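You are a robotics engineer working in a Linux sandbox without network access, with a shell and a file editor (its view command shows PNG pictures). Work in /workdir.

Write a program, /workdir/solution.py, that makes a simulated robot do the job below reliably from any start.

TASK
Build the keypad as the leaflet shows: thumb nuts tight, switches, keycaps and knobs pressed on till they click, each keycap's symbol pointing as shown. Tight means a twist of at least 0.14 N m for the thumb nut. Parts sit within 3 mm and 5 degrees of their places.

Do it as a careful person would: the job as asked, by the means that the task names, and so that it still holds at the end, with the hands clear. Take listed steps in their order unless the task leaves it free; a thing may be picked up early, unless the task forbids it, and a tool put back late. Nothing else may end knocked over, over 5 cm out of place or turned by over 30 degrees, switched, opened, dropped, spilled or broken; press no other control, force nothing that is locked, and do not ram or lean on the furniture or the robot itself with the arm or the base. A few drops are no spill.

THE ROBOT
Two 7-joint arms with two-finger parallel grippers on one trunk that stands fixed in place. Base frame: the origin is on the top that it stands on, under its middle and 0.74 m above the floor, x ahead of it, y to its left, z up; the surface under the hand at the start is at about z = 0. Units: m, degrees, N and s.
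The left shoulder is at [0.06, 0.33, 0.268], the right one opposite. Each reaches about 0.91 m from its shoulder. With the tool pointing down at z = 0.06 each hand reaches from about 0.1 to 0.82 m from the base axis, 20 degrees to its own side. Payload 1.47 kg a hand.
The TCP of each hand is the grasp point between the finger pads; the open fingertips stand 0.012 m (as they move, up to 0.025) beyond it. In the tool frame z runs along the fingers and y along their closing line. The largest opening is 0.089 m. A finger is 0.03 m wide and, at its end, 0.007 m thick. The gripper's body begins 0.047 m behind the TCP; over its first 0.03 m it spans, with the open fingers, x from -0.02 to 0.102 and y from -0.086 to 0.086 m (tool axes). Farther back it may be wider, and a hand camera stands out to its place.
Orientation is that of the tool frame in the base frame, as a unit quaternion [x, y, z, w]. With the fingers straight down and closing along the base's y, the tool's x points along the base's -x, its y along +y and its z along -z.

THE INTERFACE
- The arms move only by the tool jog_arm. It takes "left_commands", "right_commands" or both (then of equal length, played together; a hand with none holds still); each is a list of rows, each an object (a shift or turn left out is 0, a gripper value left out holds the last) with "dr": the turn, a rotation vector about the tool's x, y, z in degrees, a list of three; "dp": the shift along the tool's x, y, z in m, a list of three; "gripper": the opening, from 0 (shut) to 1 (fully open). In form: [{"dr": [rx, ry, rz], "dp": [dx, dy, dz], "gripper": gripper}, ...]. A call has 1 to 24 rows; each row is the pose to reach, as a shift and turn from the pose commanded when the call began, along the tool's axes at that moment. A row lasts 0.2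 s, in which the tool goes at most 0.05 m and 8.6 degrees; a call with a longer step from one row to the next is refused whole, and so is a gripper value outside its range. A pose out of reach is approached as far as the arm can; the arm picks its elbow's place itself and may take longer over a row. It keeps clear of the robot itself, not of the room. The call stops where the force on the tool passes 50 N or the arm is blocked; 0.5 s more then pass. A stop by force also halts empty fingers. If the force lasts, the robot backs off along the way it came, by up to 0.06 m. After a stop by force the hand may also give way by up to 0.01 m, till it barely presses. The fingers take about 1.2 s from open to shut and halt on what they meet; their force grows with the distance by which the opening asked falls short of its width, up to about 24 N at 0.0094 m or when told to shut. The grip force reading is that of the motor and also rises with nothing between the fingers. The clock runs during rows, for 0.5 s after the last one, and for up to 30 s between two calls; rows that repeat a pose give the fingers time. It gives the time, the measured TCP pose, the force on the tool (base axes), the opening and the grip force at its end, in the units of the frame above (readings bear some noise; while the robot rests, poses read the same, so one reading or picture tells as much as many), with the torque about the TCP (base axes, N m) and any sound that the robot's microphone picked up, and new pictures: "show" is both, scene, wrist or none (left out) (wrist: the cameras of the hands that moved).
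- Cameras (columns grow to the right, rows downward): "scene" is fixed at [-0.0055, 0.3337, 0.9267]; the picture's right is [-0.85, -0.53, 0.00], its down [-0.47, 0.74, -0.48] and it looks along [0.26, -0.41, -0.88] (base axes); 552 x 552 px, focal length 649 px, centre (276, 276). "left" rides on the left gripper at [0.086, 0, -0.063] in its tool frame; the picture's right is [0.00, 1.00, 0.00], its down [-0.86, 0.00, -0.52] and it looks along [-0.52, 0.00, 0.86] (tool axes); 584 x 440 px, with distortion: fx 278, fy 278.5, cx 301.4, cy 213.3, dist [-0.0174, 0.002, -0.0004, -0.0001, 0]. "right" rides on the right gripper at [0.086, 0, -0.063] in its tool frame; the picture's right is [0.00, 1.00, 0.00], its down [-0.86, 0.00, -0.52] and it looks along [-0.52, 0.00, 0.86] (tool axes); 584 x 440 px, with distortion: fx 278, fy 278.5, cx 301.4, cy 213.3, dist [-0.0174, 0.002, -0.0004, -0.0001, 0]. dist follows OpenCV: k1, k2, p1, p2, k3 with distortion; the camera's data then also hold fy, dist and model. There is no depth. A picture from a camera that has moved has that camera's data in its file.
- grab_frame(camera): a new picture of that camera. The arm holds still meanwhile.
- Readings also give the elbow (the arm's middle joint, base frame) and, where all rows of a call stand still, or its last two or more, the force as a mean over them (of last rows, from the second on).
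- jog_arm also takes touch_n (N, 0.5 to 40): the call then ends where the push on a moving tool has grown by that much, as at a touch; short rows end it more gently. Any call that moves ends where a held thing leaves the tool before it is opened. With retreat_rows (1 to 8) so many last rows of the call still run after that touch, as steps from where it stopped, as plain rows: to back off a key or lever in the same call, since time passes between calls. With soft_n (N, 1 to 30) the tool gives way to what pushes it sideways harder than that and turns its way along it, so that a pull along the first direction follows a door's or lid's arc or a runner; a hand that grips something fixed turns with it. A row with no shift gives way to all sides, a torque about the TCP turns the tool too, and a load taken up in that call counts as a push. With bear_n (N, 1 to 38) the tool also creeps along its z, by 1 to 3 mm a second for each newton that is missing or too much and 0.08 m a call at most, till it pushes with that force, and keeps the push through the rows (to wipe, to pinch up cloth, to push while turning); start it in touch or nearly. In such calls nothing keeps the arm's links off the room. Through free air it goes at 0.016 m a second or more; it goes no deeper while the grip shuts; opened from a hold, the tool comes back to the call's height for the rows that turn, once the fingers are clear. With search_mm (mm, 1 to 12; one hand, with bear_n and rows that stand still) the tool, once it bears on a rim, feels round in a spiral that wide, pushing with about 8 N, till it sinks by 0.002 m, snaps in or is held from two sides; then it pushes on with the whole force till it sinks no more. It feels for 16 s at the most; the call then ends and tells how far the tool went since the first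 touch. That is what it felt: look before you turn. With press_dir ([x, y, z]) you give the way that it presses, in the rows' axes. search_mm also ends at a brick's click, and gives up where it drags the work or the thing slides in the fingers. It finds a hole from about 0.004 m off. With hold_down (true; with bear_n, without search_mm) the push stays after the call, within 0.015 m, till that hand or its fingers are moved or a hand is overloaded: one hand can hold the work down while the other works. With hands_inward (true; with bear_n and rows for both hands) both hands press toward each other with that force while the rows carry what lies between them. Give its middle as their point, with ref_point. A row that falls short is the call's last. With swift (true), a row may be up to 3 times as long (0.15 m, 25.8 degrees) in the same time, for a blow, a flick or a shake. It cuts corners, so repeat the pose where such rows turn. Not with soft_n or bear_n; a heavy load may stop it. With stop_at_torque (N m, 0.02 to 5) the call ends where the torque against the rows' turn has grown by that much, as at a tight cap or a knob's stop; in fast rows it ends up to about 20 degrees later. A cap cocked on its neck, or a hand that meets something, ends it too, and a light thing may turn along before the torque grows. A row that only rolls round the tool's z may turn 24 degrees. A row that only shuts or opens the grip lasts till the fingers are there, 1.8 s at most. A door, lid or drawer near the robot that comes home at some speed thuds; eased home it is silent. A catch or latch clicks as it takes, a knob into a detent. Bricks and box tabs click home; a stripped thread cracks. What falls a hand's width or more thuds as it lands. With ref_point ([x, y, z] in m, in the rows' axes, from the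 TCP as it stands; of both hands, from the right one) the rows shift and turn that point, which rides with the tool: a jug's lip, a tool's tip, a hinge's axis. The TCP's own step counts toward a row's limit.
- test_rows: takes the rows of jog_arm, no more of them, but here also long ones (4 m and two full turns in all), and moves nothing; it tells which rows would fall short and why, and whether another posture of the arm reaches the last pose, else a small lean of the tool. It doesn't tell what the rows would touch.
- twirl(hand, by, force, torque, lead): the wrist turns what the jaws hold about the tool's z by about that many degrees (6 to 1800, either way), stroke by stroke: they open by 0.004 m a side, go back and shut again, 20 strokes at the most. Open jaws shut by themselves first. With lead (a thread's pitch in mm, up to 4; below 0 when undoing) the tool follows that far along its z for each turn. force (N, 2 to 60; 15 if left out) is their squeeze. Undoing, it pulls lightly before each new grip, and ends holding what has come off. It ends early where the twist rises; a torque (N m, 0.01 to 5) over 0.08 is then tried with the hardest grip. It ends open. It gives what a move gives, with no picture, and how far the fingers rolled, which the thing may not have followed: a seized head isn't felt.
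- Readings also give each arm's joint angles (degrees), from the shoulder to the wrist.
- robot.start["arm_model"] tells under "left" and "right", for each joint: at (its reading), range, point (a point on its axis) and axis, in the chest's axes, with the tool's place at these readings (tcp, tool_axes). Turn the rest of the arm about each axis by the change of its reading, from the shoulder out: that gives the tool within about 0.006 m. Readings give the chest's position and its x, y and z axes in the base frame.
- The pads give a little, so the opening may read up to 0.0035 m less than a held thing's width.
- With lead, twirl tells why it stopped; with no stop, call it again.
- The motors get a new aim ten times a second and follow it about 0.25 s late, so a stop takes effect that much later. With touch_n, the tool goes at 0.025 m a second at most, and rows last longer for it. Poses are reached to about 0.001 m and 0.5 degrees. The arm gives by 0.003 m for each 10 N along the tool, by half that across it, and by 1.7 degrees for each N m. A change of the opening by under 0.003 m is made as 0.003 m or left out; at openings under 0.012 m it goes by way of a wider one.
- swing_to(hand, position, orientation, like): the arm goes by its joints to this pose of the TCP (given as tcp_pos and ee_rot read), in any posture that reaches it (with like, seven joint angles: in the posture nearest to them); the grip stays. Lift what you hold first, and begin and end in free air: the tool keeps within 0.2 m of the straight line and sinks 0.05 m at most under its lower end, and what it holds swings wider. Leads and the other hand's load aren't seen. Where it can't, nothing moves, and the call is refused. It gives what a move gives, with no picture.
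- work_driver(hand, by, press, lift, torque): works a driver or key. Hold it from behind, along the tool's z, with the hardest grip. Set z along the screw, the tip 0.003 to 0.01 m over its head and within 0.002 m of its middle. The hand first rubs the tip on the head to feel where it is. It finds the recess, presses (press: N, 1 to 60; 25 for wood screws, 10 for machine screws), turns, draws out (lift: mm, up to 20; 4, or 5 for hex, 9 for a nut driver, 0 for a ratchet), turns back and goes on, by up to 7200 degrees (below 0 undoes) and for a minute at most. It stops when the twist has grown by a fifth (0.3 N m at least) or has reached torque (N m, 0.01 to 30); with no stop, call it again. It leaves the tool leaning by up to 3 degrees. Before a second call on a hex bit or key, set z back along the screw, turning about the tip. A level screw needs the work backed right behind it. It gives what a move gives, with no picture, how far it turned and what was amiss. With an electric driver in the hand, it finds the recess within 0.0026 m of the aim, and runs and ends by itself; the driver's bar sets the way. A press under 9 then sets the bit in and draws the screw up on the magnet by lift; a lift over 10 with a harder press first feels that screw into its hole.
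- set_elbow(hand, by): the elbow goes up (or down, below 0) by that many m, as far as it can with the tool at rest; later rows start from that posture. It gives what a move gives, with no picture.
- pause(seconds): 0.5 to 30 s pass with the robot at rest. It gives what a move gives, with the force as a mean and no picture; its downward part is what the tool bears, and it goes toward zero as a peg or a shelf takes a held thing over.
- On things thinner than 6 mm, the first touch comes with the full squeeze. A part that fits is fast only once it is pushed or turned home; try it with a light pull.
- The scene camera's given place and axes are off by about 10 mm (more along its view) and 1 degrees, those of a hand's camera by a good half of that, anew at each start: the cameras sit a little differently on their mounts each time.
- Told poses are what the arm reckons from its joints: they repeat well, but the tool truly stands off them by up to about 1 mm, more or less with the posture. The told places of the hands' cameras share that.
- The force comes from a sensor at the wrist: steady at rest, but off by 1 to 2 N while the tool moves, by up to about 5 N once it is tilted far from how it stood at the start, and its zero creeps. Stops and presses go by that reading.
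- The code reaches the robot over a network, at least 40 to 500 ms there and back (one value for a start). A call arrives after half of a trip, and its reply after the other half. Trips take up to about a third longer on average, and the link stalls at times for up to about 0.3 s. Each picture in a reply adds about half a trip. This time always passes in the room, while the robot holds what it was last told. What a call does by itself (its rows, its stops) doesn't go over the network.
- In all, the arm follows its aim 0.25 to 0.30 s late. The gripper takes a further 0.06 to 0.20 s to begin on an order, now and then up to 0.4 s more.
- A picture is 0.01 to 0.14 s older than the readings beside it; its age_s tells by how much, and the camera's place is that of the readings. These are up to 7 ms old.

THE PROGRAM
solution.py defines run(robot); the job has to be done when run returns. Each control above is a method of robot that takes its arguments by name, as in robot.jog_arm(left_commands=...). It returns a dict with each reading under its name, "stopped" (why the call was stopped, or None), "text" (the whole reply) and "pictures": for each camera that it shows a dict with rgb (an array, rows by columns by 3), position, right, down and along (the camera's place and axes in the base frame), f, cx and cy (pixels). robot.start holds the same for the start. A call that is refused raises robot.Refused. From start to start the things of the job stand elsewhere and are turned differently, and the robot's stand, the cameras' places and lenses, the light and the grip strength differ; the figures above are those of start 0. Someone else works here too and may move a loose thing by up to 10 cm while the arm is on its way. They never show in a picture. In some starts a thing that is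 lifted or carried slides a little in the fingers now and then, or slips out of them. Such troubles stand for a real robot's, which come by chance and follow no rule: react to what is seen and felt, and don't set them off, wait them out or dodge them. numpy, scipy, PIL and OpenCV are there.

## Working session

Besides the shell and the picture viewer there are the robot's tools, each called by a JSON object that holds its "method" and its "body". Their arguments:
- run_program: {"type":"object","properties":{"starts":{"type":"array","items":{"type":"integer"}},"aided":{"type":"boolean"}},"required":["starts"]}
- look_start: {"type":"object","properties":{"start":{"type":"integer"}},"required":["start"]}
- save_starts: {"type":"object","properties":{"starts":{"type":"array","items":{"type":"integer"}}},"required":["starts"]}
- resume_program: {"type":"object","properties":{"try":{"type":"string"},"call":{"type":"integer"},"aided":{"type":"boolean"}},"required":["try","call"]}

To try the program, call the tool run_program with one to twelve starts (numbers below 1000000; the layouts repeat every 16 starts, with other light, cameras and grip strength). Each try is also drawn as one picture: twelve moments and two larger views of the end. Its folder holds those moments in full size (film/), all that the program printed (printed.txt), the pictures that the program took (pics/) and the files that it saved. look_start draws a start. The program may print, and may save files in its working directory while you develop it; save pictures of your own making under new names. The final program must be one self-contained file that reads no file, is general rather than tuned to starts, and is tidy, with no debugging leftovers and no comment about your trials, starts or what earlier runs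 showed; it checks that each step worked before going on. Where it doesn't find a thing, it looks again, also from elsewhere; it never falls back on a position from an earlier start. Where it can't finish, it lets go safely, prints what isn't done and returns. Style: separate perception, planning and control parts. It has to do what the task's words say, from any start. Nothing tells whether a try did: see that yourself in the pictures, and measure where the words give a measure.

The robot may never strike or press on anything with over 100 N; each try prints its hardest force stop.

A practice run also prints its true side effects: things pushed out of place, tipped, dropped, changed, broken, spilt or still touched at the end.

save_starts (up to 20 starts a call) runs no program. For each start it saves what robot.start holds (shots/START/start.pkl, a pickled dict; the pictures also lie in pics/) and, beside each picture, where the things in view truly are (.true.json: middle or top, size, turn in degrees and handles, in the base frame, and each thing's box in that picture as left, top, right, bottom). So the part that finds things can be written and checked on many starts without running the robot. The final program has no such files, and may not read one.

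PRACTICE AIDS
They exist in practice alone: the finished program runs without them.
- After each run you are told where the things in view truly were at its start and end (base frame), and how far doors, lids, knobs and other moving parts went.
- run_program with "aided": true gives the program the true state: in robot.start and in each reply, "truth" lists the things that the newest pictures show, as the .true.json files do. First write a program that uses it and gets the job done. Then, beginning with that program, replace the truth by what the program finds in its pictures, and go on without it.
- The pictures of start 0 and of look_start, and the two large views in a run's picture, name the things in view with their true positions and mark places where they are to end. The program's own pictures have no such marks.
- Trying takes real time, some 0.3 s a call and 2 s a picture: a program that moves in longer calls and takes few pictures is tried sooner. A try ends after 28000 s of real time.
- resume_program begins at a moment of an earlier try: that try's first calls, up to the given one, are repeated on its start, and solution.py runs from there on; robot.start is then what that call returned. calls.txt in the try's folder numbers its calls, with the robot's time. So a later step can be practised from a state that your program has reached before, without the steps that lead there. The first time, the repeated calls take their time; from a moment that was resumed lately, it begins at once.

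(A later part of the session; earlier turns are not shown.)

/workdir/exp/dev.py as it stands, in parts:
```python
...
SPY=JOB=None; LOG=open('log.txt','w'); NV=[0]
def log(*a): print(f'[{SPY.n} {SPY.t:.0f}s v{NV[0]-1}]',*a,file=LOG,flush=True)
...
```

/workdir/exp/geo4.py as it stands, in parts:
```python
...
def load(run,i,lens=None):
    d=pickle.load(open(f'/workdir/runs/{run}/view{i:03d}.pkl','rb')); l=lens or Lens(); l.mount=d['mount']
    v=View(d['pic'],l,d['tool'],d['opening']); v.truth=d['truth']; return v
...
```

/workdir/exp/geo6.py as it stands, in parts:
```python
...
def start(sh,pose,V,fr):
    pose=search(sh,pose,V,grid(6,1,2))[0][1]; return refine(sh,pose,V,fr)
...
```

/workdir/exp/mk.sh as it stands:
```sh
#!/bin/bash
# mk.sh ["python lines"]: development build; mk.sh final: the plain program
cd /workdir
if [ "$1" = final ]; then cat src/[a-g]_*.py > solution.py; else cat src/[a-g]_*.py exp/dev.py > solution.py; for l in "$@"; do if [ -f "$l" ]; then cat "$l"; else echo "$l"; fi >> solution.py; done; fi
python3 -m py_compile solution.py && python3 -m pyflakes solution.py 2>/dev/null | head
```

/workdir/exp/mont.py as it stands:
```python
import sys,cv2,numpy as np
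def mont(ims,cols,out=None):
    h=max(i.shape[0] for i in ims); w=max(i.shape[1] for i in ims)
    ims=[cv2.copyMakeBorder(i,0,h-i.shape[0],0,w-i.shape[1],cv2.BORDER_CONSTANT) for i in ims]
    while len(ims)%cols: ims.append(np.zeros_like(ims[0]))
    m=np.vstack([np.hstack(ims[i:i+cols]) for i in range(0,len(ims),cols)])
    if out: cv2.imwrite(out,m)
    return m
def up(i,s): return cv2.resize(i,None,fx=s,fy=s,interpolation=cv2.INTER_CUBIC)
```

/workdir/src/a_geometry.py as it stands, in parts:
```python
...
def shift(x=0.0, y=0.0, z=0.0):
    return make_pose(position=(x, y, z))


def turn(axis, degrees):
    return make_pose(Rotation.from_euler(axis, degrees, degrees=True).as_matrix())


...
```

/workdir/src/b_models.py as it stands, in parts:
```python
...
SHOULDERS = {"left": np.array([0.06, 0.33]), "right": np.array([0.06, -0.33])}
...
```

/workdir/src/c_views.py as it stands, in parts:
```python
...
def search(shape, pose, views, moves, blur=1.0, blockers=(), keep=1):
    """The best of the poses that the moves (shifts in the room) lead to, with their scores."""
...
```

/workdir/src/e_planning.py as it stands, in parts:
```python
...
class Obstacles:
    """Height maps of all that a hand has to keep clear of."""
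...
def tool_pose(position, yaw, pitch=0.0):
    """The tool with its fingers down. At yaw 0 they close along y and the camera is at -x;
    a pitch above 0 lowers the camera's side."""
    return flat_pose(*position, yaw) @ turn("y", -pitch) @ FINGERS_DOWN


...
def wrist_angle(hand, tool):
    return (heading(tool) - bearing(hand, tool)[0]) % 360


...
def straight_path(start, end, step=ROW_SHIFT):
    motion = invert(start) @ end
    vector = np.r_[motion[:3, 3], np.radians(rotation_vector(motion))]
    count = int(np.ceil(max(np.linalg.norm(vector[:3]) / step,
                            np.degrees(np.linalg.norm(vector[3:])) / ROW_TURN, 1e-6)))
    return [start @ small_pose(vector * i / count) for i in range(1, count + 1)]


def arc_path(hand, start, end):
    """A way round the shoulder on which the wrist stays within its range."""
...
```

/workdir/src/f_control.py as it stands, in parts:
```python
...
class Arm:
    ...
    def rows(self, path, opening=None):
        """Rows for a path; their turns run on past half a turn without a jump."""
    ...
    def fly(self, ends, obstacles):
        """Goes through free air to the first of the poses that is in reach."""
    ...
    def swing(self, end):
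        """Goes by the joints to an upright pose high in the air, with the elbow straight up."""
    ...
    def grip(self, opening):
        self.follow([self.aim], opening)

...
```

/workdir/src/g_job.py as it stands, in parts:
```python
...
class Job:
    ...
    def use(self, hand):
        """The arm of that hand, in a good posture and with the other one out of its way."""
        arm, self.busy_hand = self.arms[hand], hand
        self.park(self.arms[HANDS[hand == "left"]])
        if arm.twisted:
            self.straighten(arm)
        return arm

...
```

```bash
cd /workdir; grep -n "ROBOT_FEET\|SHOULDER" src/b_models.py; sed -n '/^def hand_points/,/^$/p' src/b_models.py; sed -n '150,239p' src/b_models.py
```

```text
182:SHOULDERS = {"left": np.array([0.06, 0.33]), "right": np.array([0.06, -0.33])}
183:SHOULDER_HEIGHT = 0.268
184:ROBOT_FEET = ((SHOULDERS["left"], 0.064), (SHOULDERS["right"], 0.064), (np.zeros(2), 0.045))
def hand_points(opening):
    """Points all over the hand in the tool frame, with a margin in front of its hard body."""
    def slab(z, xs, ys):
        return np.array([(x, side * y, z) for x in xs for y in ys for side in (1, -1)])



WEIGHT_SITE = Site("weight", 0, 0, CASE_TOP, 18, 11)
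BOARD_SITE = Site("board", 0, 0, STUD_TOP, 22, CASE_TOP)
PLATE_SITE = Site("plate", 0, 0, SHAFT_TOP, 26, PLATE_FOOT)
NUT_SITES = [Site("nut", x, y, STUD_TOP, 32.7, PLATE_TOP) for x, y in STUDS]
CLICK_SITES = (
    [Site("switch", x, y, PLATE_TOP, 24.3, BOARD_TOP) for x, y in KEYS]
    + [Site(colour, x, y, STEM_TOP, 36, 33.5) for colour, (x, y) in zip(CAP_COLOURS, KEYS)]
    + [Site("knob", x, y, SHAFT_TOP, 35, 29.5) for x, y in SHAFTS])
SITES = [WEIGHT_SITE, BOARD_SITE, PLATE_SITE] + NUT_SITES + CLICK_SITES

# Where the fingers close on a large part: x, y, height of the tips, yaw, width, a cost, and
# whether the part can be fitted in that grip. On a small part: height of the tips, width.
LARGE_HOLDS = {
    "case": [(x, 0, 5, yaw, 62, abs(x) / 25, False) for x in (0, 25, -25) for yaw in (0, 180)],
    "weight": [(x, 0, 4, yaw, 26, abs(x) / 25, abs(x) < 20)
               for x in (0, 15, -15, 30, -30) for yaw in (0, 180)],
    "board": [(44, 0, 8, yaw, 38, 0, yaw == 0) for yaw in (0, 180)]
    + [(x, y, 8.5, yaw, 6, 1.5, False) for x, y in SHAFTS for yaw in (90, 270)],
    "plate": [(x, 0, -1.5, yaw, 58, abs(x) / 25, True) for x in (0, 20, -20) for yaw in (0, 180)],
}
SMALL_HOLDS = {"nut": (3.5, 21.8), "knob": (4, 19.8), "switch": (6.5, 14.2), "cap": (2, 17.8)}

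# Colours against the grey mat: log(red / green), log(blue / green), log(brightness).
BRASS, BLACK = (0.29, -1.0, -0.1), (0.04, -0.02, -0.65)
TINTS = {"mat": (0, 0, 0), "wood": (0.2, -0.49, 0), "case": (-0.17, 0.29, -0.46),
         "board": (-0.7, -0.49, -0.42), "plate": (0.04, -0.07, 0.32), "weight": BRASS,
         "nut": BRASS, "switch": BLACK, "knob": BLACK, "red": (1.05, -0.11, -0.25),
         "green": (-0.78, -0.63, -0.25), "yellow": (0.17, -1.25, 0.05),
         "white": (0.03, -0.05, 0.6), "blue": (-0.4, 0.68, -0.05), "purple": (0.48, 0.74, 0)}

SHOULDERS = {"left": np.array([0.06, 0.33]), "right": np.array([0.06, -0.33])}
SHOULDER_HEIGHT = 0.268
ROBOT_FEET = ((SHOULDERS["left"], 0.064), (SHOULDERS["right"], 0.064), (np.zeros(2), 0.045))
FULL_OPENING = 0.089
CAMERA_MOUNT = make_pose(
    np.array([(0, 1, 0), (-0.8559, 0, -0.5171), (-0.5171, 0, 0.8559)]).T, (0.086, 0, -0.063))


def tip_reach(opening):
    """How far the fingertips stand beyond the TCP; they swing on links of 55 mm."""
    return -0.0298 + np.sqrt(0.055 ** 2 - (opening / 2 - 0.009) ** 2)


def finger_solids(opening):
    """The fingers and their links in the tool frame."""
    tip, pad = tip_reach(opening) / MM, opening / 2 / MM
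    solids = []
    for side in (1, -1):
        solids.append(Solid(rectangle(16, 7, 0, side * (pad + 7)), tip - 42,
                            rectangle(16, 4, 0, side * (pad + 4)), tip - 1.5))
        solids.append(Solid(rectangle(19, 28, 0, side * (pad + 28)), tip - 80,
                            rectangle(19, 9, 0, side * (pad + 11)), tip - 37))
    return solids


@functools.lru_cache(maxsize=256)
def hand_points(opening):
    """Points all over the hand in the tool frame, with a margin in front of its hard body."""
    def slab(z, xs, ys):
        return np.array([(x, side * y, z) for x in xs for y in ys for side in (1, -1)])

    tip, pad = tip_reach(opening) / MM, opening / 2 / MM
    across = np.linspace(-15, 15, 9)
    slabs = [slab(tip - back, across, np.linspace(pad, pad + thick, 3))
             for back, thick in ((0, 7), (7, 8), (16, 9), (28, 12))]
    slabs.append(slab(tip - 45, across[::4], np.linspace(pad, pad + 26, 3)))
    for z, step in ((-41, 7), (-77, 20)):
        slabs.append(slab(z, np.arange(-22, 24, step), np.arange(max(pad + 44, 54), 0, -step)))
        slabs.append(slab(z, np.arange(104, 24, -step), np.arange(46, 0, -step)))
    for z, radius in ((-100, 42), (-150, 42), (-200, 55), (-270, 55)):
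        slabs.append(np.column_stack([circle(radius, corners=12), np.full(12, z)]))
    return np.vstack(slabs) * MM


def finger_outline():
    """The outline of the open fingers as the hand's camera sees it, in the tool frame."""
    lines = np.array([
        [(-14.07, 44.32, 6.19), (-14.23, 44.39, -23.51)],
        [(10.45, 44.24, 10.18), (-7.90, 44.28, 10.20)],
        [(15.72, 52.35, 9.57), (15.35, 47.96, 10.17)],
        [(16.72, 50.86, -2.56), (16.75, 50.80, 8.03)],
        [(8.49, 58.06, -27.43), (9.02, 57.54, -6.60)],
        [(14.13, 57.16, -28.97), (14.28, 53.45, -28.15)]]) * MM
    shape = Shape(1)
    for start, end in lines:
        shape.line(start, end, (0, 0, -1), (0, 0, -1))
        shape.line(end * (1, -1, 1), start * (1, -1, 1), (0, 0, -1), (0, 0, -1))
    return shape
```

```bash
cd /workdir && ls exp | tr '\n' ' '; cat exp/lib.py; python3 - <<'E'
import pickle
d=pickle.load(open('/workdir/shots/0/start.pkl','rb'))
import pprint
pprint.pprint(d['arm_model']['right'],width=200)
E
```

```text
base.py cal.py cal_027_start1.pkl cal_027_start10.pkl cal_031_start0.pkl cal_031_start11.pkl cal_031_start13.pkl cal_031_start14.pkl cal_031_start2.pkl cal_031_start3.pkl cal_031_start4.pkl cal_031_start5.pkl cal_031_start6.pkl cal_031_start7.pkl cal_031_start8.pkl cal_031_start9.pkl cal_032_start12.pkl col.py dev.py e1.py e2.py e3.py e4.py e70.py e71.py e72.py e73.py e74.py ed.py fitcore.py geo1.py geo2.py geo3.py geo4.py geo5.py geo6.py geo7.pkl lg.sh lib.py m1.py m10.py m2.py m3.py m30.py m31.py m32.py m4.py m5.py m6.py m7.py m8.py m9.py mk.sh mont.py mounts.pkl o1.txt o2.txt ortho.py prep.pkl prep.py press.py room_004_start0.pkl room_006_start1.pkl room_006_start11.pkl room_006_start13.pkl room_006_start14.pkl room_006_start15.pkl room_006_start2.pkl room_006_start3.pkl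 room_006_start5.pkl room_006_start6.pkl room_006_start9.pkl show.py src_027 sv.py t1.py t10.py t11.py t2.py t3.py t4.py t5.py t6.py t60.py t61.py t62.py t63.py t64.py t65.py t66.py t67.py t7.py t71.py t72.py t73.py t74.py t75.py t8.py t9.py vw.py x_drop.py x_elbow.py x_flip.py x_press.py import sys,pickle,glob,time; sys.path.insert(0,'/workdir/exp')
for f in sorted(glob.glob('/workdir/src/[a-z]_*.py')): exec(compile(open(f).read(),f,'exec'))
from mont import *
np.set_printoptions(suppress=True,linewidth=200,precision=2)
def draw(v,items,scale=3,box=None,col=None):
    im=cv2.resize((255*(v.rgb[:,:,::-1]/255.)**0.7).astype(np.uint8),None,fx=scale,fy=scale,interpolation=cv2.INTER_CUBIC); U=[]
    for shape,pose in items:
        o=Outline(v,shape,pose); off,cl=o.measure(1.5)
        if len(off): U.append(o.pixels)
        for u,a,c in zip(o.pixels,off,cl): cv2.circle(im,tuple(np.round((u+0.5)*scale-0.5).astype(int)),1 if scale>2 else 0,(0,255,0) if abs(a)<0.9 and c>0.4 else (0,0,255),-1)
    if box:
        c=((U[0].min(0)+U[0].max(0))/2*scale) if U else np.array(im.shape[1::-1])/2; im=cv2.getRectSubPix(im,box,tuple(map(float,c)))
    return im
def load_views(run):
    L=pickle.load(open(f'/workdir/runs/{run}/log.pkl','rb')); lens={h:Lens() for h in HANDS}; V=[]
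    for d in L:
        if d['hand'] in HANDS:
            v=View(d['pic'],lens[d['hand']],make_pose(d['R'],d['p']),d['w']); v.hand=d['hand']; v.name=d['name']; V.append(v)
    return L,V,lens
KIND={'keypad case':'case','switch plate':'plate','circuit board':'board','brass weight':'weight','key switch':'switch','thumb nut':'nut','dial knob':'knob'}
def truths(L):
    T={}
    for d in L:
        for t in d['truth'] or []:
            k=KIND.get(t['name'],t['name'].split()[0] if 'keycap' in t['name'] else None)
            if k: T[k,tuple(t['centre'])]=dict(t,kind=k)
    return list(T.values())
SURVEYS=['004_start0']+['006_start%d'%s for s in (1,2,3,5,6,9,11,13,14,15)]
def survey(run):
    P=pickle.load(open('/workdir/exp/prep.pkl','rb'))[run]; L,V,lens=load_views(run)
    for h in HANDS: lens[h].mount=P['mount'][h]; lens[h].grey=P['grey'][h]
    return V,P['T'],P['large']
def rundir(run):
    import os
    return f'/workdir/runs/{run}' if os.path.isdir(f'/workdir/runs/{run}') else sorted(glob.glob(f'/workdir/runs/{run}*'))[-1]
def get_room(d):
    room=Room(); P=lambda p: None if p is None else Part(*p)
    room.case,room.loose=P(d['case']),[P(p) for p in d['loose']]; room.failed_grasps,room.mirages=d['failed'],d['mirages']
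    for i in d['fitted']: room.take_in(SITES[i])
    room.on_site=P(d['on_site']); return room
def get_view(run,i,lens=None):
    d=pickle.load(open(f'{rundir(run)}/view{i:03d}.pkl','rb'))
    if lens is None: lens=Lens(); lens.mount,lens.grey=d['mount'],d['grey']
    elif isinstance(lens,dict): lens=lens[d['hand']]
    v=View(d['pic'],lens,d['tool'],d['opening']); v.d=d; v.hand=d['hand']; v.room=get_room(d['room']); v.index=i; return v
def get_survey(run,k):
    d=pickle.load(open(f'{rundir(run)}/survey{k}.pkl','rb')); lens={}
    for h in HANDS: lens[h]=Lens(); lens[h].mount,lens[h].grey=d['lens'][h]
    room=get_room(d['room']); room.clutter=d['clutter']
    return room,[get_view(run,i,lens) for i in d['views']],lens
def pp(p): return np.r_[p[:3,3]*1e3,rotation_vector(p@turn('z',-yaw_of(p)))[:2],yaw_of(p)]
{'at': [-74.99, -16.03, 20.35, 123.48, 5.81, 71.67, 122.8],
 'axis': [[0.0, 0.0, 1.0], [0.9659, 0.2589, 0.0], [-0.0715, 0.2668, 0.9611], [0.8191, 0.5656, -0.096], [0.5142, -0.798, -0.3142], [0.8406, 0.5417, 0.0], [0.0002, -0.0002, -1.0]],
 'point': [[0.06, -0.33, 0.0], [0.06, -0.33, 0.0], [0.039, -0.2518, 0.2816], [0.0689, -0.2928, 0.2952], [0.2648, -0.5822, 0.2608], [0.2648, -0.5822, 0.2608], [0.306, -0.6462, 0.1638]],
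 'range': [[-175.0, 175.0], [-116.0, 118.0], [-175.0, 175.0], [-3.0, 181.0], [-175.0, 175.0], [-95.0, 178.0], [-175.0, 175.0]],
 'slides': [False, False, False, False, False, False, False],
 'tcp': [0.306, -0.6462, 0.014],
 'tool_axes': [[-1.0, 0.0, -0.0002], [0.0, 1.0, -0.0002], [0.0002, -0.0002, -1.0]]}
```

```bash
cd /workdir && for a in "5 141" "6 201" "11 25" "4 16" "8 306" "15 291"; do set -- $a; echo == $1; sed -n "$(($2-4)),$(($2))p" runs/033_start$1/log.txt | cut -c1-330; done
```

```text
== 5
[575 1156s v133]   short left row 5: joint 2, 7 at its end; short by 0.009 m and 3.0 degrees; another pos
[576 1156s v133]   short left row 4: joint 7 at its end; short by 0.003 m and 2.0 degrees; another postur
[577 1156s v133]   short left row 8: joint 2, 7 at its end; short by 0.012 m and 4.0 degrees; another pos
[580 1169s v133]    swing l {} z 220.1 F [0.0, -0.6, -0.7] w 32.6  []
[585 1180s v133]   NOT ARRIVED left [-0.63 -0.71  3.2  -0.34  0.33  0.26] J [51.8, -74.7, -45.1, 132.1, -45.9, 109.2, -42.1] rows 21
== 6
[526 943s v108]   PRESSED 22 True
[529 945s v109]   track True sup 0.78 d [ 0.52 -0.09 -0.27  0.04] z -0.2
[529 945s v109]   inspect switch [-0.25 -0.22 -0.31 -0.   -0.   -1.54] sup 0.63 col 0.83 true d[ 0.39 -0.29 -0.03] yaw 90.0 tilt 0
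[529 945s v109] STEP 12 click_on ('switch', -24, -18) call 529
[535 956s v109]   NOT ARRIVED right [-0.87 -2.5  -1.9  -0.08 -0.31  0.16] J [21.0, -51.4, -37.2, 135.5, -28.4, 89.5, -63.8] rows 21
== 11
[154 215s v38]    jog_a l {'touch_n': 3} z 44.0 F [0.3, -0.1, 0.5] w 0.0  ['stopped in row 8 (left hand): touch']
[154 215s v38]   top 19.3
[155 216s v38] STEP 2 lay_in ('board', 0, 0) call 155
[159 221s v38] CHOOSE board [180.24 121.56  -0.16 -44.78] right fit cost 0.4 head -45 wrist 245 tilt 0 open 52 spin 0 span 0.371
[164 231s v38]   NOT ARRIVED right [-1.49  0.39  4.02  0.13 -0.3   0.14] J [12.6, 17.0, 57.9, 131.6, -22.2, 41.7, -48.8] rows 20
== 4
[80 131s v19]    jog_a l {'touch_n': 3} z 44.2 F [-0.1, 0.1, 1.2] w 0.0  ['stopped in row 8 (left hand): touch']
[80 131s v19]   top 19.3
[81 132s v19] STEP 2 lay_in ('board', 0, 0) call 81
[85 136s v19] CHOOSE board [332.25 259.03   6.68 -14.  ] right fit cost 1.5 head -14 wrist 284 tilt 4 open 52 spin 0 span 0.572
[90 148s v19]   NOT ARRIVED right [-103.21  -78.27  -16.68    0.84    0.3    12.03] J [67.5, 34.9, -20.2, 89.7, 10.1, 55.6, -108.7] rows 27
== 8
[892 1789s v186]   track True sup 0.79 d [-0.07 -0.61 -0.31  0.12] z -0.5
[892 1789s v186]   inspect switch [-0.05  0.22  0.11 -0.   -0.    0.34] sup 0.61 col 0.64 true d[-0.39 -0.09 -0.1 ] yaw 85.0 tilt 0
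[892 1789s v186] STEP 13 click_on ('switch', 4, -18) call 892
[896 1795s v186] CHOOSE switch [250.82 303.5   -0.09   9.36] right fit cost 4.9 head -81 wrist 206 tilt 0 open 28 spin 90 span 0.586
[901 1809s v186]   NOT ARRIVED right [-65.72  60.3  -15.43   0.09  -0.07   3.2 ] J [51.5, 28.9, 12.0, 99.9, -7.3, 52.1, -29.6] rows 26
== 15
[649 1093s v135]   PRESSED 22 True
[652 1095s v136]   track True sup 0.82 d [ 0.54 -0.06 -0.53 -0.03] z -0.3
[652 1095s v136]   inspect yellow [-0.36  0.04 -0.26 -0.   -0.    0.11] sup 0.83 col 0.71 true d[ 0.52 -0.1   0.9 ] yaw -90.0 tilt 0
[652 1095s v136] STEP 17 click_on ('white', -52, -18) call 652
[658 1106s v136]   NOT ARRIVED right [-1.74 -1.42  2.    0.    0.    0.1 ] J [17.6, -49.4, -36.2, 136.2, -26.6, 87.5, -66.4] rows 21
```

```bash
cd /workdir && cat > exp/x_other.py <<'E'
def _other(job):
    def step(_):
        arm=job.use('left'); ob=Obstacles(job.room)
        arm.fly([tool_pose((0.36,-0.05,0.2),120)],ob)
        out=[]
        for x,y in ((0.158,-0.287),(0.104,-0.261),(0.16,-0.33),(0.06,-0.235),(0.14,-0.39),(0.2,-0.3)):
          for az in (-30,0,30,60,90,120):
            for cam in (0,1):
              line=[]
              for lean in (0,12,24,34,48):
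                # the wrist leans toward azimuth az; the camera is on that side (cam=1) or opposite
                tool=tool_pose((x,y,0.026),az+180,lean) if cam else tool_pose((x,y,0.026),az,-lean)
                if cam and lean>34: continue
                way=arc_path('left',arm.aim,shift(z=0.1)@tool)+straight_path(shift(z=0.1)@tool,tool)
                picks=np.unique(np.linspace(len(way)-1,0,24).round().astype(int))
                try: t=SPY.r.test_rows(**arm.rows([way[i] for i in picks]))['text']
                except SPY.Refused as e: t='REF '+str(e)
                ok='every row is in reach' in t
                out.append((x,y,az,cam,lean,tool,len(picks),t))
                m=re.search(r'fall short: row ([\d, ]+) \(row \d+: ([^;]*);',t)
                line.append('ok' if ok else (m and '%s/%d:%s'%(m.group(1).split(',')[0].strip(),len(picks),m.group(2).replace("the arm would meet the robot's ",'').replace('the arm would meet the ','').replace(' at its end','').replace('joint ','J'))) or t[:60])
              log(x,y,'az',az,'cam',cam,'wrist %.0f'%wrist_angle('left',tool),line)
        pickle.dump(out,open('reach.pkl','wb'))
    job.stale=False; job.steps=lambda:[('x',step,None)]
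EXPERIMENT=_other
E
exp/mk.sh exp/x_other.py
```

```text
(no output)
```

{"method": "run_program", "body": {"starts": [14], "aided": true}}

```text
start 14: the program ran to its end; ended at 35 s after 332 calls; force stops 0; side effects: none; picture: runs/034_start14/film.png
truly, at the start (base frame, m): keypad case middle [0.245, -0.037, 0.017], turned -91.0 degrees; brass weight middle [0.003, 0.092, 0.005], turned -146.0 degrees; circuit board middle [0.356, 0.092, 0.014], turned -11.0 degrees; switch plate middle [0.38, -0.116, 0.016], turned -101.0 degrees; thumb nut middle [0.262, 0.175, 0.007], turned 117.0 degrees; thumb nut middle [0.17, -0.066, 0.007], turned -151.0 degrees; key switch middle [0.171, 0.011, 0.008], turned -163.0 degrees; key switch middle [0.129, -0.061, 0.008], turned 132.0 degrees; key switch middle [0.15, 0.083, 0.008], turned -82.0 degrees; key switch middle [0.301, 0.342, 0.008], turned 132.0 degrees; key switch middle [0.105, 0.106, 0.008], turned 64.0 degrees; key switch middle [0.218, 0.139, 0.008], turned -79.0 degrees; red keycap middle [0.174, -0.185, 0.006], turned -10.0 degrees; green keycap middle [0.158, -0.287, 0.006], turned -174.0 degrees; yellow keycap middle [0.073, -0.049, 0.006], turned -126.0 degrees; white keycap middle [0.316, -0.127, 0.006], turned -165.0 degrees
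truly, at the end (base frame, m): keypad case middle [0.245, -0.037, 0.017], turned -91.0 degrees; brass weight middle [0.003, 0.092, 0.005], turned -146.0 degrees; circuit board middle [0.356, 0.092, 0.014], turned -11.0 degrees; switch plate middle [0.38, -0.116, 0.016], turned -101.0 degrees; thumb nut middle [0.262, 0.175, 0.007], turned 117.0 degrees; thumb nut middle [0.17, -0.066, 0.007], turned -151.0 degrees; key switch middle [0.171, 0.011, 0.008], turned -163.0 degrees; key switch middle [0.129, -0.061, 0.008], turned 132.0 degrees; key switch middle [0.15, 0.083, 0.008], turned -82.0 degrees; key switch middle [0.301, 0.342, 0.008], turned 132.0 degrees; key switch middle [0.105, 0.106, 0.008], turned 64.0 degrees; key switch middle [0.218, 0.139, 0.008], turned -79.0 degrees; red keycap middle [0.174, -0.185, 0.006], turned -10.0 degrees; green keycap middle [0.158, -0.287, 0.006], turned -174.0 degrees; yellow keycap middle [0.073, -0.049, 0.006], turned -126.0 degrees; white keycap middle [0.316, -0.127, 0.006], turned -165.0 degrees
The keypad is built.
```

```bash
cd /workdir && cut -d']' -f2- runs/034_start14/log.txt | sed "s/'//g" | cut -c1-150
```

```text
 STEP 0 step None call 0
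 0.158 -0.287 az -30 cam 0 wrist 51 [20/23:other arm, 19/23:other arm, 20/23:other arm, 20/23:body, 20/24:the arm is stretched]
 0.158 -0.287 az -30 cam 1 wrist 231 [8/11:body, 8/11:body, 8/11:body, 8/11:the arm is stretched]
 0.158 -0.287 az 0 cam 0 wrist 81 [14/19:other arm, 15/19:other arm, 16/19:other arm, 17/19:other arm, 19/20:body]
 0.158 -0.287 az 0 cam 1 wrist 261 [8/11:other arm, 9/11:other arm, 10/12:body, 10/12:body]
 0.158 -0.287 az 30 cam 0 wrist 111 [11/15:other arm, 11/15:other arm, 12/15:other arm, 13/16:other arm, ok]
 0.158 -0.287 az 30 cam 1 wrist 291 [12/15:other arm, 13/15:other arm, ok, ok]
 0.158 -0.287 az 60 cam 0 wrist 141 [8/11:other arm, 8/11:other arm, 9/12:other arm, 9/12:other arm, 11/13:body]
 0.158 -0.287 az 60 cam 1 wrist 321 [16/19:other arm, 17/19:other arm, 17/19:body, 17/19:body]
 0.158 -0.287 az 90 cam 0 wrist 171 [8/11:other arm, 8/11:body, 8/11:body, 8/11:body, 8/11:body]
 0.158 -0.287 az 90 cam 1 wrist 351 [20/23:other arm, 20/23:body, 20/23:body, 20/23:body]
 0.158 -0.287 az 120 cam 0 wrist 201 [7/11:other arm, 7/11:other arm, 7/11:other arm, 8/11:other arm, 8/11:other arm]
 0.158 -0.287 az 120 cam 1 wrist 21 [20/24:other arm, 20/24:other arm, 19/24:other arm, 19/24:other arm]
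 0.104 -0.261 az -30 cam 0 wrist 56 [16/23:other arm, 16/23:other arm, 17/23:other arm, 18/23:other arm, 19/24:body]
 0.104 -0.261 az -30 cam 1 wrist 236 [8/12:other arm, 8/12:other arm, 8/12:other arm, 8/12:other arm]
 0.104 -0.261 az 0 cam 0 wrist 86 [12/19:other arm, 13/19:other arm, 13/19:other arm, 14/19:other arm, 16/20:body]
 0.104 -0.261 az 0 cam 1 wrist 266 [8/12:other arm, 9/12:other arm, 9/12:body, 9/12:body]
 0.104 -0.261 az 30 cam 0 wrist 116 [10/15:other arm, 10/15:other arm, 10/15:other arm, 12/16:other arm, 14/17:other arm]
 0.104 -0.261 az 30 cam 1 wrist 296 [11/15:other arm, 12/15:other arm, 12/15:body, 13/16:body]
 0.104 -0.261 az 60 cam 0 wrist 146 [8/12:other arm, 8/12:other arm, 8/12:other arm, 9/12:other arm, 10/13:other arm]
 0.104 -0.261 az 60 cam 1 wrist 326 [14/19:other arm, 15/19:other arm, 16/19:other arm, 18/19:body]
 0.104 -0.261 az 90 cam 0 wrist 176 [8/12:other arm, 9/12:other arm, 9/12:other arm, 9/12:other arm, 9/12:body]
 0.104 -0.261 az 90 cam 1 wrist 356 [18/23:other arm, 19/23:other arm, 20/23:other arm, 20/23:body]
 0.104 -0.261 az 120 cam 0 wrist 206 [8/12:other arm, 8/12:other arm, 8/12:other arm, 8/12:other arm, 8/12:body]
 0.104 -0.261 az 120 cam 1 wrist 26 [18/24:other arm, 18/24:other arm, 17/24:other arm, 17/24:other arm]
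 0.16 -0.33 az -30 cam 0 wrist 51 [17/23:other arm, 18/23:other arm, 19/23:other arm, 19/23:the arm is stretched, 19/24:the arm is stretched]
 0.16 -0.33 az -30 cam 1 wrist 231 [9/12:other arm, 9/12:body, 9/12:the arm is stretched, 7/12:the arm is stretched]
 0.16 -0.33 az 0 cam 0 wrist 81 [13/19:other arm, 14/19:other arm, 15/19:other arm, 15/19:other arm, ok]
 0.16 -0.33 az 0 cam 1 wrist 261 [9/12:other arm, 9/12:other arm, ok, ok]
 0.16 -0.33 az 30 cam 0 wrist 111 [11/15:other arm, 11/15:other arm, 11/15:other arm, 13/16:other arm, 14/17:body]
 0.16 -0.33 az 30 cam 1 wrist 291 [12/15:other arm, 12/15:other arm, 13/15:body, 14/16:body]
 0.16 -0.33 az 60 cam 0 wrist 141 [9/12:other arm, 9/12:body, 9/12:body, 9/12:body, 10/13:body]
 0.16 -0.33 az 60 cam 1 wrist 321 [16/19:other arm, 16/19:body, 16/19:body, 16/19:body]
 0.16 -0.33 az 90 cam 0 wrist 171 [8/12:other arm, 8/12:other arm, 8/12:other arm, 9/12:body, 9/12:body]
 0.16 -0.33 az 90 cam 1 wrist 351 [18/23:other arm, 19/23:body, 19/23:body, 19/23:body]
 0.16 -0.33 az 120 cam 0 wrist 201 [8/12:other arm, 8/12:other arm, 8/12:other arm, 8/12:other arm, 8/12:other arm]
 0.16 -0.33 az 120 cam 1 wrist 21 [21/24:other arm, 20/24:other arm, 19/24:other arm, 19/24:other arm]
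 0.06 -0.235 az -30 cam 0 wrist 60 [14/23:other arm, 15/23:other arm, 15/23:other arm, 16/23:other arm, 19/24:other arm]
 0.06 -0.235 az -30 cam 1 wrist 240 [7/12:other arm, 7/12:other arm, 7/12:other arm, 7/12:other arm]
 0.06 -0.235 az 0 cam 0 wrist 90 [11/19:other arm, 12/19:other arm, 12/19:other arm, 13/19:other arm, 15/20:other arm]
 0.06 -0.235 az 0 cam 1 wrist 270 [8/12:other arm, 8/12:other arm, 8/12:other arm, 8/12:body]
 0.06 -0.235 az 30 cam 0 wrist 120 [9/15:other arm, 9/15:other arm, 9/15:other arm, 11/16:other arm, 13/17:other arm]
 0.06 -0.235 az 30 cam 1 wrist 300 [10/15:other arm, 11/15:other arm, 11/15:other arm, 12/16:body]
 0.06 -0.235 az 60 cam 0 wrist 150 [7/12:other arm, 8/12:other arm, 8/12:other arm, 8/12:other arm, 9/13:other arm]
 0.06 -0.235 az 60 cam 1 wrist 330 [13/19:other arm, 14/19:other arm, 15/19:other arm, 16/19:other arm]
 0.06 -0.235 az 90 cam 0 wrist 180 [8/12:other arm, 8/12:other arm, 8/12:other arm, 8/12:other arm, 8/12:other arm]
 0.06 -0.235 az 90 cam 1 wrist 360 [16/23:other arm, 17/23:other arm, 19/23:other arm, 19/23:other arm]
 0.06 -0.235 az 120 cam 0 wrist 210 [8/12:other arm, 8/12:other arm, 8/12:other arm, 8/12:other arm, 9/12:other arm]
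 0.06 -0.235 az 120 cam 1 wrist 30 [17/24:other arm, 17/24:other arm, 16/24:other arm, 16/24:other arm]
 0.14 -0.39 az -30 cam 0 wrist 54 [15/23:other arm, 16/23:other arm, 17/23:other arm, 17/23:the arm is stretched, 17/24:the arm is stretched]
 0.14 -0.39 az -30 cam 1 wrist 234 [10/14:other arm, 10/14:the arm is stretched, 8/14:the arm is stretched, 7/14:the arm is stretched]
 0.14 -0.39 az 0 cam 0 wrist 84 [13/19:other arm, 13/19:other arm, 13/19:other arm, 14/19:other arm, 16/20:the arm is stretched]
 0.14 -0.39 az 0 cam 1 wrist 264 [10/14:other arm, 11/14:the arm is stretched, 9/14:the arm is stretched, 8/14:the arm is stretched]
 0.14 -0.39 az 30 cam 0 wrist 114 [11/15:other arm, 11/15:body, 11/15:body, 12/16:body, 13/17:body]
 0.14 -0.39 az 30 cam 1 wrist 294 [11/15:other arm, 12/15:body, 12/15:body, 12/16:body]
 0.14 -0.39 az 60 cam 0 wrist 144 [9/14:other arm, 10/14:other arm, 10/14:other arm, 10/14:other arm, 10/14:body]
 0.14 -0.39 az 60 cam 1 wrist 324 [15/19:other arm, 15/19:body, 15/19:body, 15/19:body]
 0.14 -0.39 az 90 cam 0 wrist 174 [9/14:other arm, 9/14:other arm, 9/14:other arm, 9/14:other arm, 9/14:other arm]
 0.14 -0.39 az 90 cam 1 wrist 354 [17/23:other arm, 17/23:other arm, 18/23:body, 18/23:body]
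 0.14 -0.39 az 120 cam 0 wrist 204 [10/14:other arm, 10/14:other arm, 9/14:other arm, 9/14:other arm, 9/14:other arm]
 0.14 -0.39 az 120 cam 1 wrist 24 [17/24:other arm, 16/24:other arm, 15/24:other arm, 14/24:other arm]
 0.2 -0.3 az -30 cam 0 wrist 47 [ok, ok, 20/23:the arm is stretched, 19/23:the arm is stretched, 19/24:the arm is stretched]
 0.2 -0.3 az -30 cam 1 wrist 227 [ok, ok, ok, 7/11:the arm is stretched]
 0.2 -0.3 az 0 cam 0 wrist 77 [15/19:other arm, 16/19:other arm, ok, ok, ok]
 0.2 -0.3 az 0 cam 1 wrist 257 [ok, ok, ok, ok]
 0.2 -0.3 az 30 cam 0 wrist 107 [12/15:other arm, 12/15:other arm, ok, ok, ok]
 0.2 -0.3 az 30 cam 1 wrist 287 [ok, ok, ok, ok]
 0.2 -0.3 az 60 cam 0 wrist 137 [ok, ok, ok, ok, ok]
 0.2 -0.3 az 60 cam 1 wrist 317 [ok, ok, ok, ok]
 0.2 -0.3 az 90 cam 0 wrist 167 [8/11:other arm, 8/11:other arm, 11/11:body, ok, ok]
 0.2 -0.3 az 90 cam 1 wrist 347 [20/23:other arm, 20/23:other arm, 23/23:body, ok]
 0.2 -0.3 az 120 cam 0 wrist 197 [8/11:other arm, 8/11:other arm, 8/11:other arm, 8/11:body, 8/11:body]
 0.2 -0.3 az 120 cam 1 wrist 17 [21/24:other arm, 21/24:other arm, 21/24:other arm, 21/24:other arm]
 END real 155 cpu 4
```

```bash
cd /workdir && cat > exp/x_own.py <<'E'
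def _own(job):
    def step(_):
        hand='right'; arm=job.use(hand); ob=Obstacles(job.room); out=[]
        def limit(az,rel,pitch,z,opening=None):
            yaw=az+rel+(180 if pitch>0 else 0)
            P=lambda d: tool_pose((*(SHOULDERS[hand]+d*turn('z',az)[:2,0]),z),yaw,pitch)
            first=arc_path(hand,arm.aim,P(0.22)); picks=np.unique(np.linspace(len(first)-1,0,7).round().astype(int))
            ds=np.linspace(0.21,0.05,17); way=[first[i] for i in picks]+[P(d) for d in ds]
            try: t=SPY.r.test_rows(**arm.rows(way,opening))['text']
            except SPY.Refused as e: return 'REF'
            out.append((az,rel,pitch,z,opening,t))
            m=re.search(r'\(row (\d+): ([^;]*); short by ([\d.]+) m and ([\d.]+)',t)
            if not m: return 'ok' if 'every row' in t else t[:80]
            k=int(m.group(1))-1-len(picks)
            why=m.group(2).replace("the arm would meet the robot's ",'').replace('the arm would meet the ','').replace(' at its end','').replace('joint ','J')
            return '%s %s'%('early' if k<0 else '%.0f'%(1e3*(ds[k]+float(m.group(3)))),why)
        for az in (20,70):
          for up in (0,1):
            arm.swing(tool_pose((*(SHOULDERS[hand]+0.33*turn('z',az)[:2,0]),0.2),az+(180 if not up else 60))); arm.grip(0.032)
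            for rel in ((0,30,-30,60,-60,90,-90) if not up else (15,30,45,60,90)):
                for z in (0.028,0.06,0.09):
                    log('az',az,'rel',rel,'z',z,[(p,limit(az,rel,p,z)) for p in ((12,24,34) if not up else (-24,-36,-48,-60,-70))])
            if not up: log('openings',[(o,limit(az,0,34,0.028,o)) for o in (0.0,0.02,0.032,0.06,0.088)])
        pickle.dump(out,open('reach.pkl','wb'))
    job.stale=False; job.steps=lambda:[('x',step,None)]
EXPERIMENT=_own
E
exp/mk.sh exp/x_own.py
```

```text
(no output)
```

{"method": "run_program", "body": {"starts": [14], "aided": true}}

```text
start 14: the program ran to its end; ended at 46 s after 300 calls; force stops 0; side effects: none; picture: runs/035_start14/film.png
truly, at the start (base frame, m): keypad case middle [0.245, -0.037, 0.017], turned -91.0 degrees; brass weight middle [0.003, 0.092, 0.005], turned -146.0 degrees; circuit board middle [0.356, 0.092, 0.014], turned -11.0 degrees; switch plate middle [0.38, -0.116, 0.016], turned -101.0 degrees; thumb nut middle [0.262, 0.175, 0.007], turned 117.0 degrees; thumb nut middle [0.17, -0.066, 0.007], turned -151.0 degrees; key switch middle [0.171, 0.011, 0.008], turned -163.0 degrees; key switch middle [0.129, -0.061, 0.008], turned 132.0 degrees; key switch middle [0.15, 0.083, 0.008], turned -82.0 degrees; key switch middle [0.301, 0.342, 0.008], turned 132.0 degrees; key switch middle [0.105, 0.106, 0.008], turned 64.0 degrees; key switch middle [0.218, 0.139, 0.008], turned -79.0 degrees; red keycap middle [0.174, -0.185, 0.006], turned -10.0 degrees; green keycap middle [0.158, -0.287, 0.006], turned -174.0 degrees; yellow keycap middle [0.073, -0.049, 0.006], turned -126.0 degrees; white keycap middle [0.316, -0.127, 0.006], turned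 -165.0 degrees
truly, at the end (base frame, m): keypad case middle [0.245, -0.037, 0.017], turned -91.0 degrees; brass weight middle [0.003, 0.092, 0.005], turned -146.0 degrees; circuit board middle [0.356, 0.092, 0.014], turned -11.0 degrees; switch plate middle [0.38, -0.116, 0.016], turned -101.0 degrees; thumb nut middle [0.262, 0.175, 0.007], turned 117.0 degrees; thumb nut middle [0.17, -0.066, 0.007], turned -151.0 degrees; key switch middle [0.171, 0.011, 0.008], turned -163.0 degrees; key switch middle [0.129, -0.061, 0.008], turned 132.0 degrees; key switch middle [0.15, 0.083, 0.008], turned -82.0 degrees; key switch middle [0.301, 0.342, 0.008], turned 132.0 degrees; key switch middle [0.105, 0.106, 0.008], turned 64.0 degrees; key switch middle [0.218, 0.139, 0.008], turned -79.0 degrees; red keycap middle [0.174, -0.185, 0.006], turned -10.0 degrees; green keycap middle [0.158, -0.287, 0.006], turned -174.0 degrees; yellow keycap middle [0.073, -0.049, 0.006], turned -126.0 degrees; white keycap middle [0.316, -0.127, 0.006], turned -165.0 degrees
The keypad is built.
```

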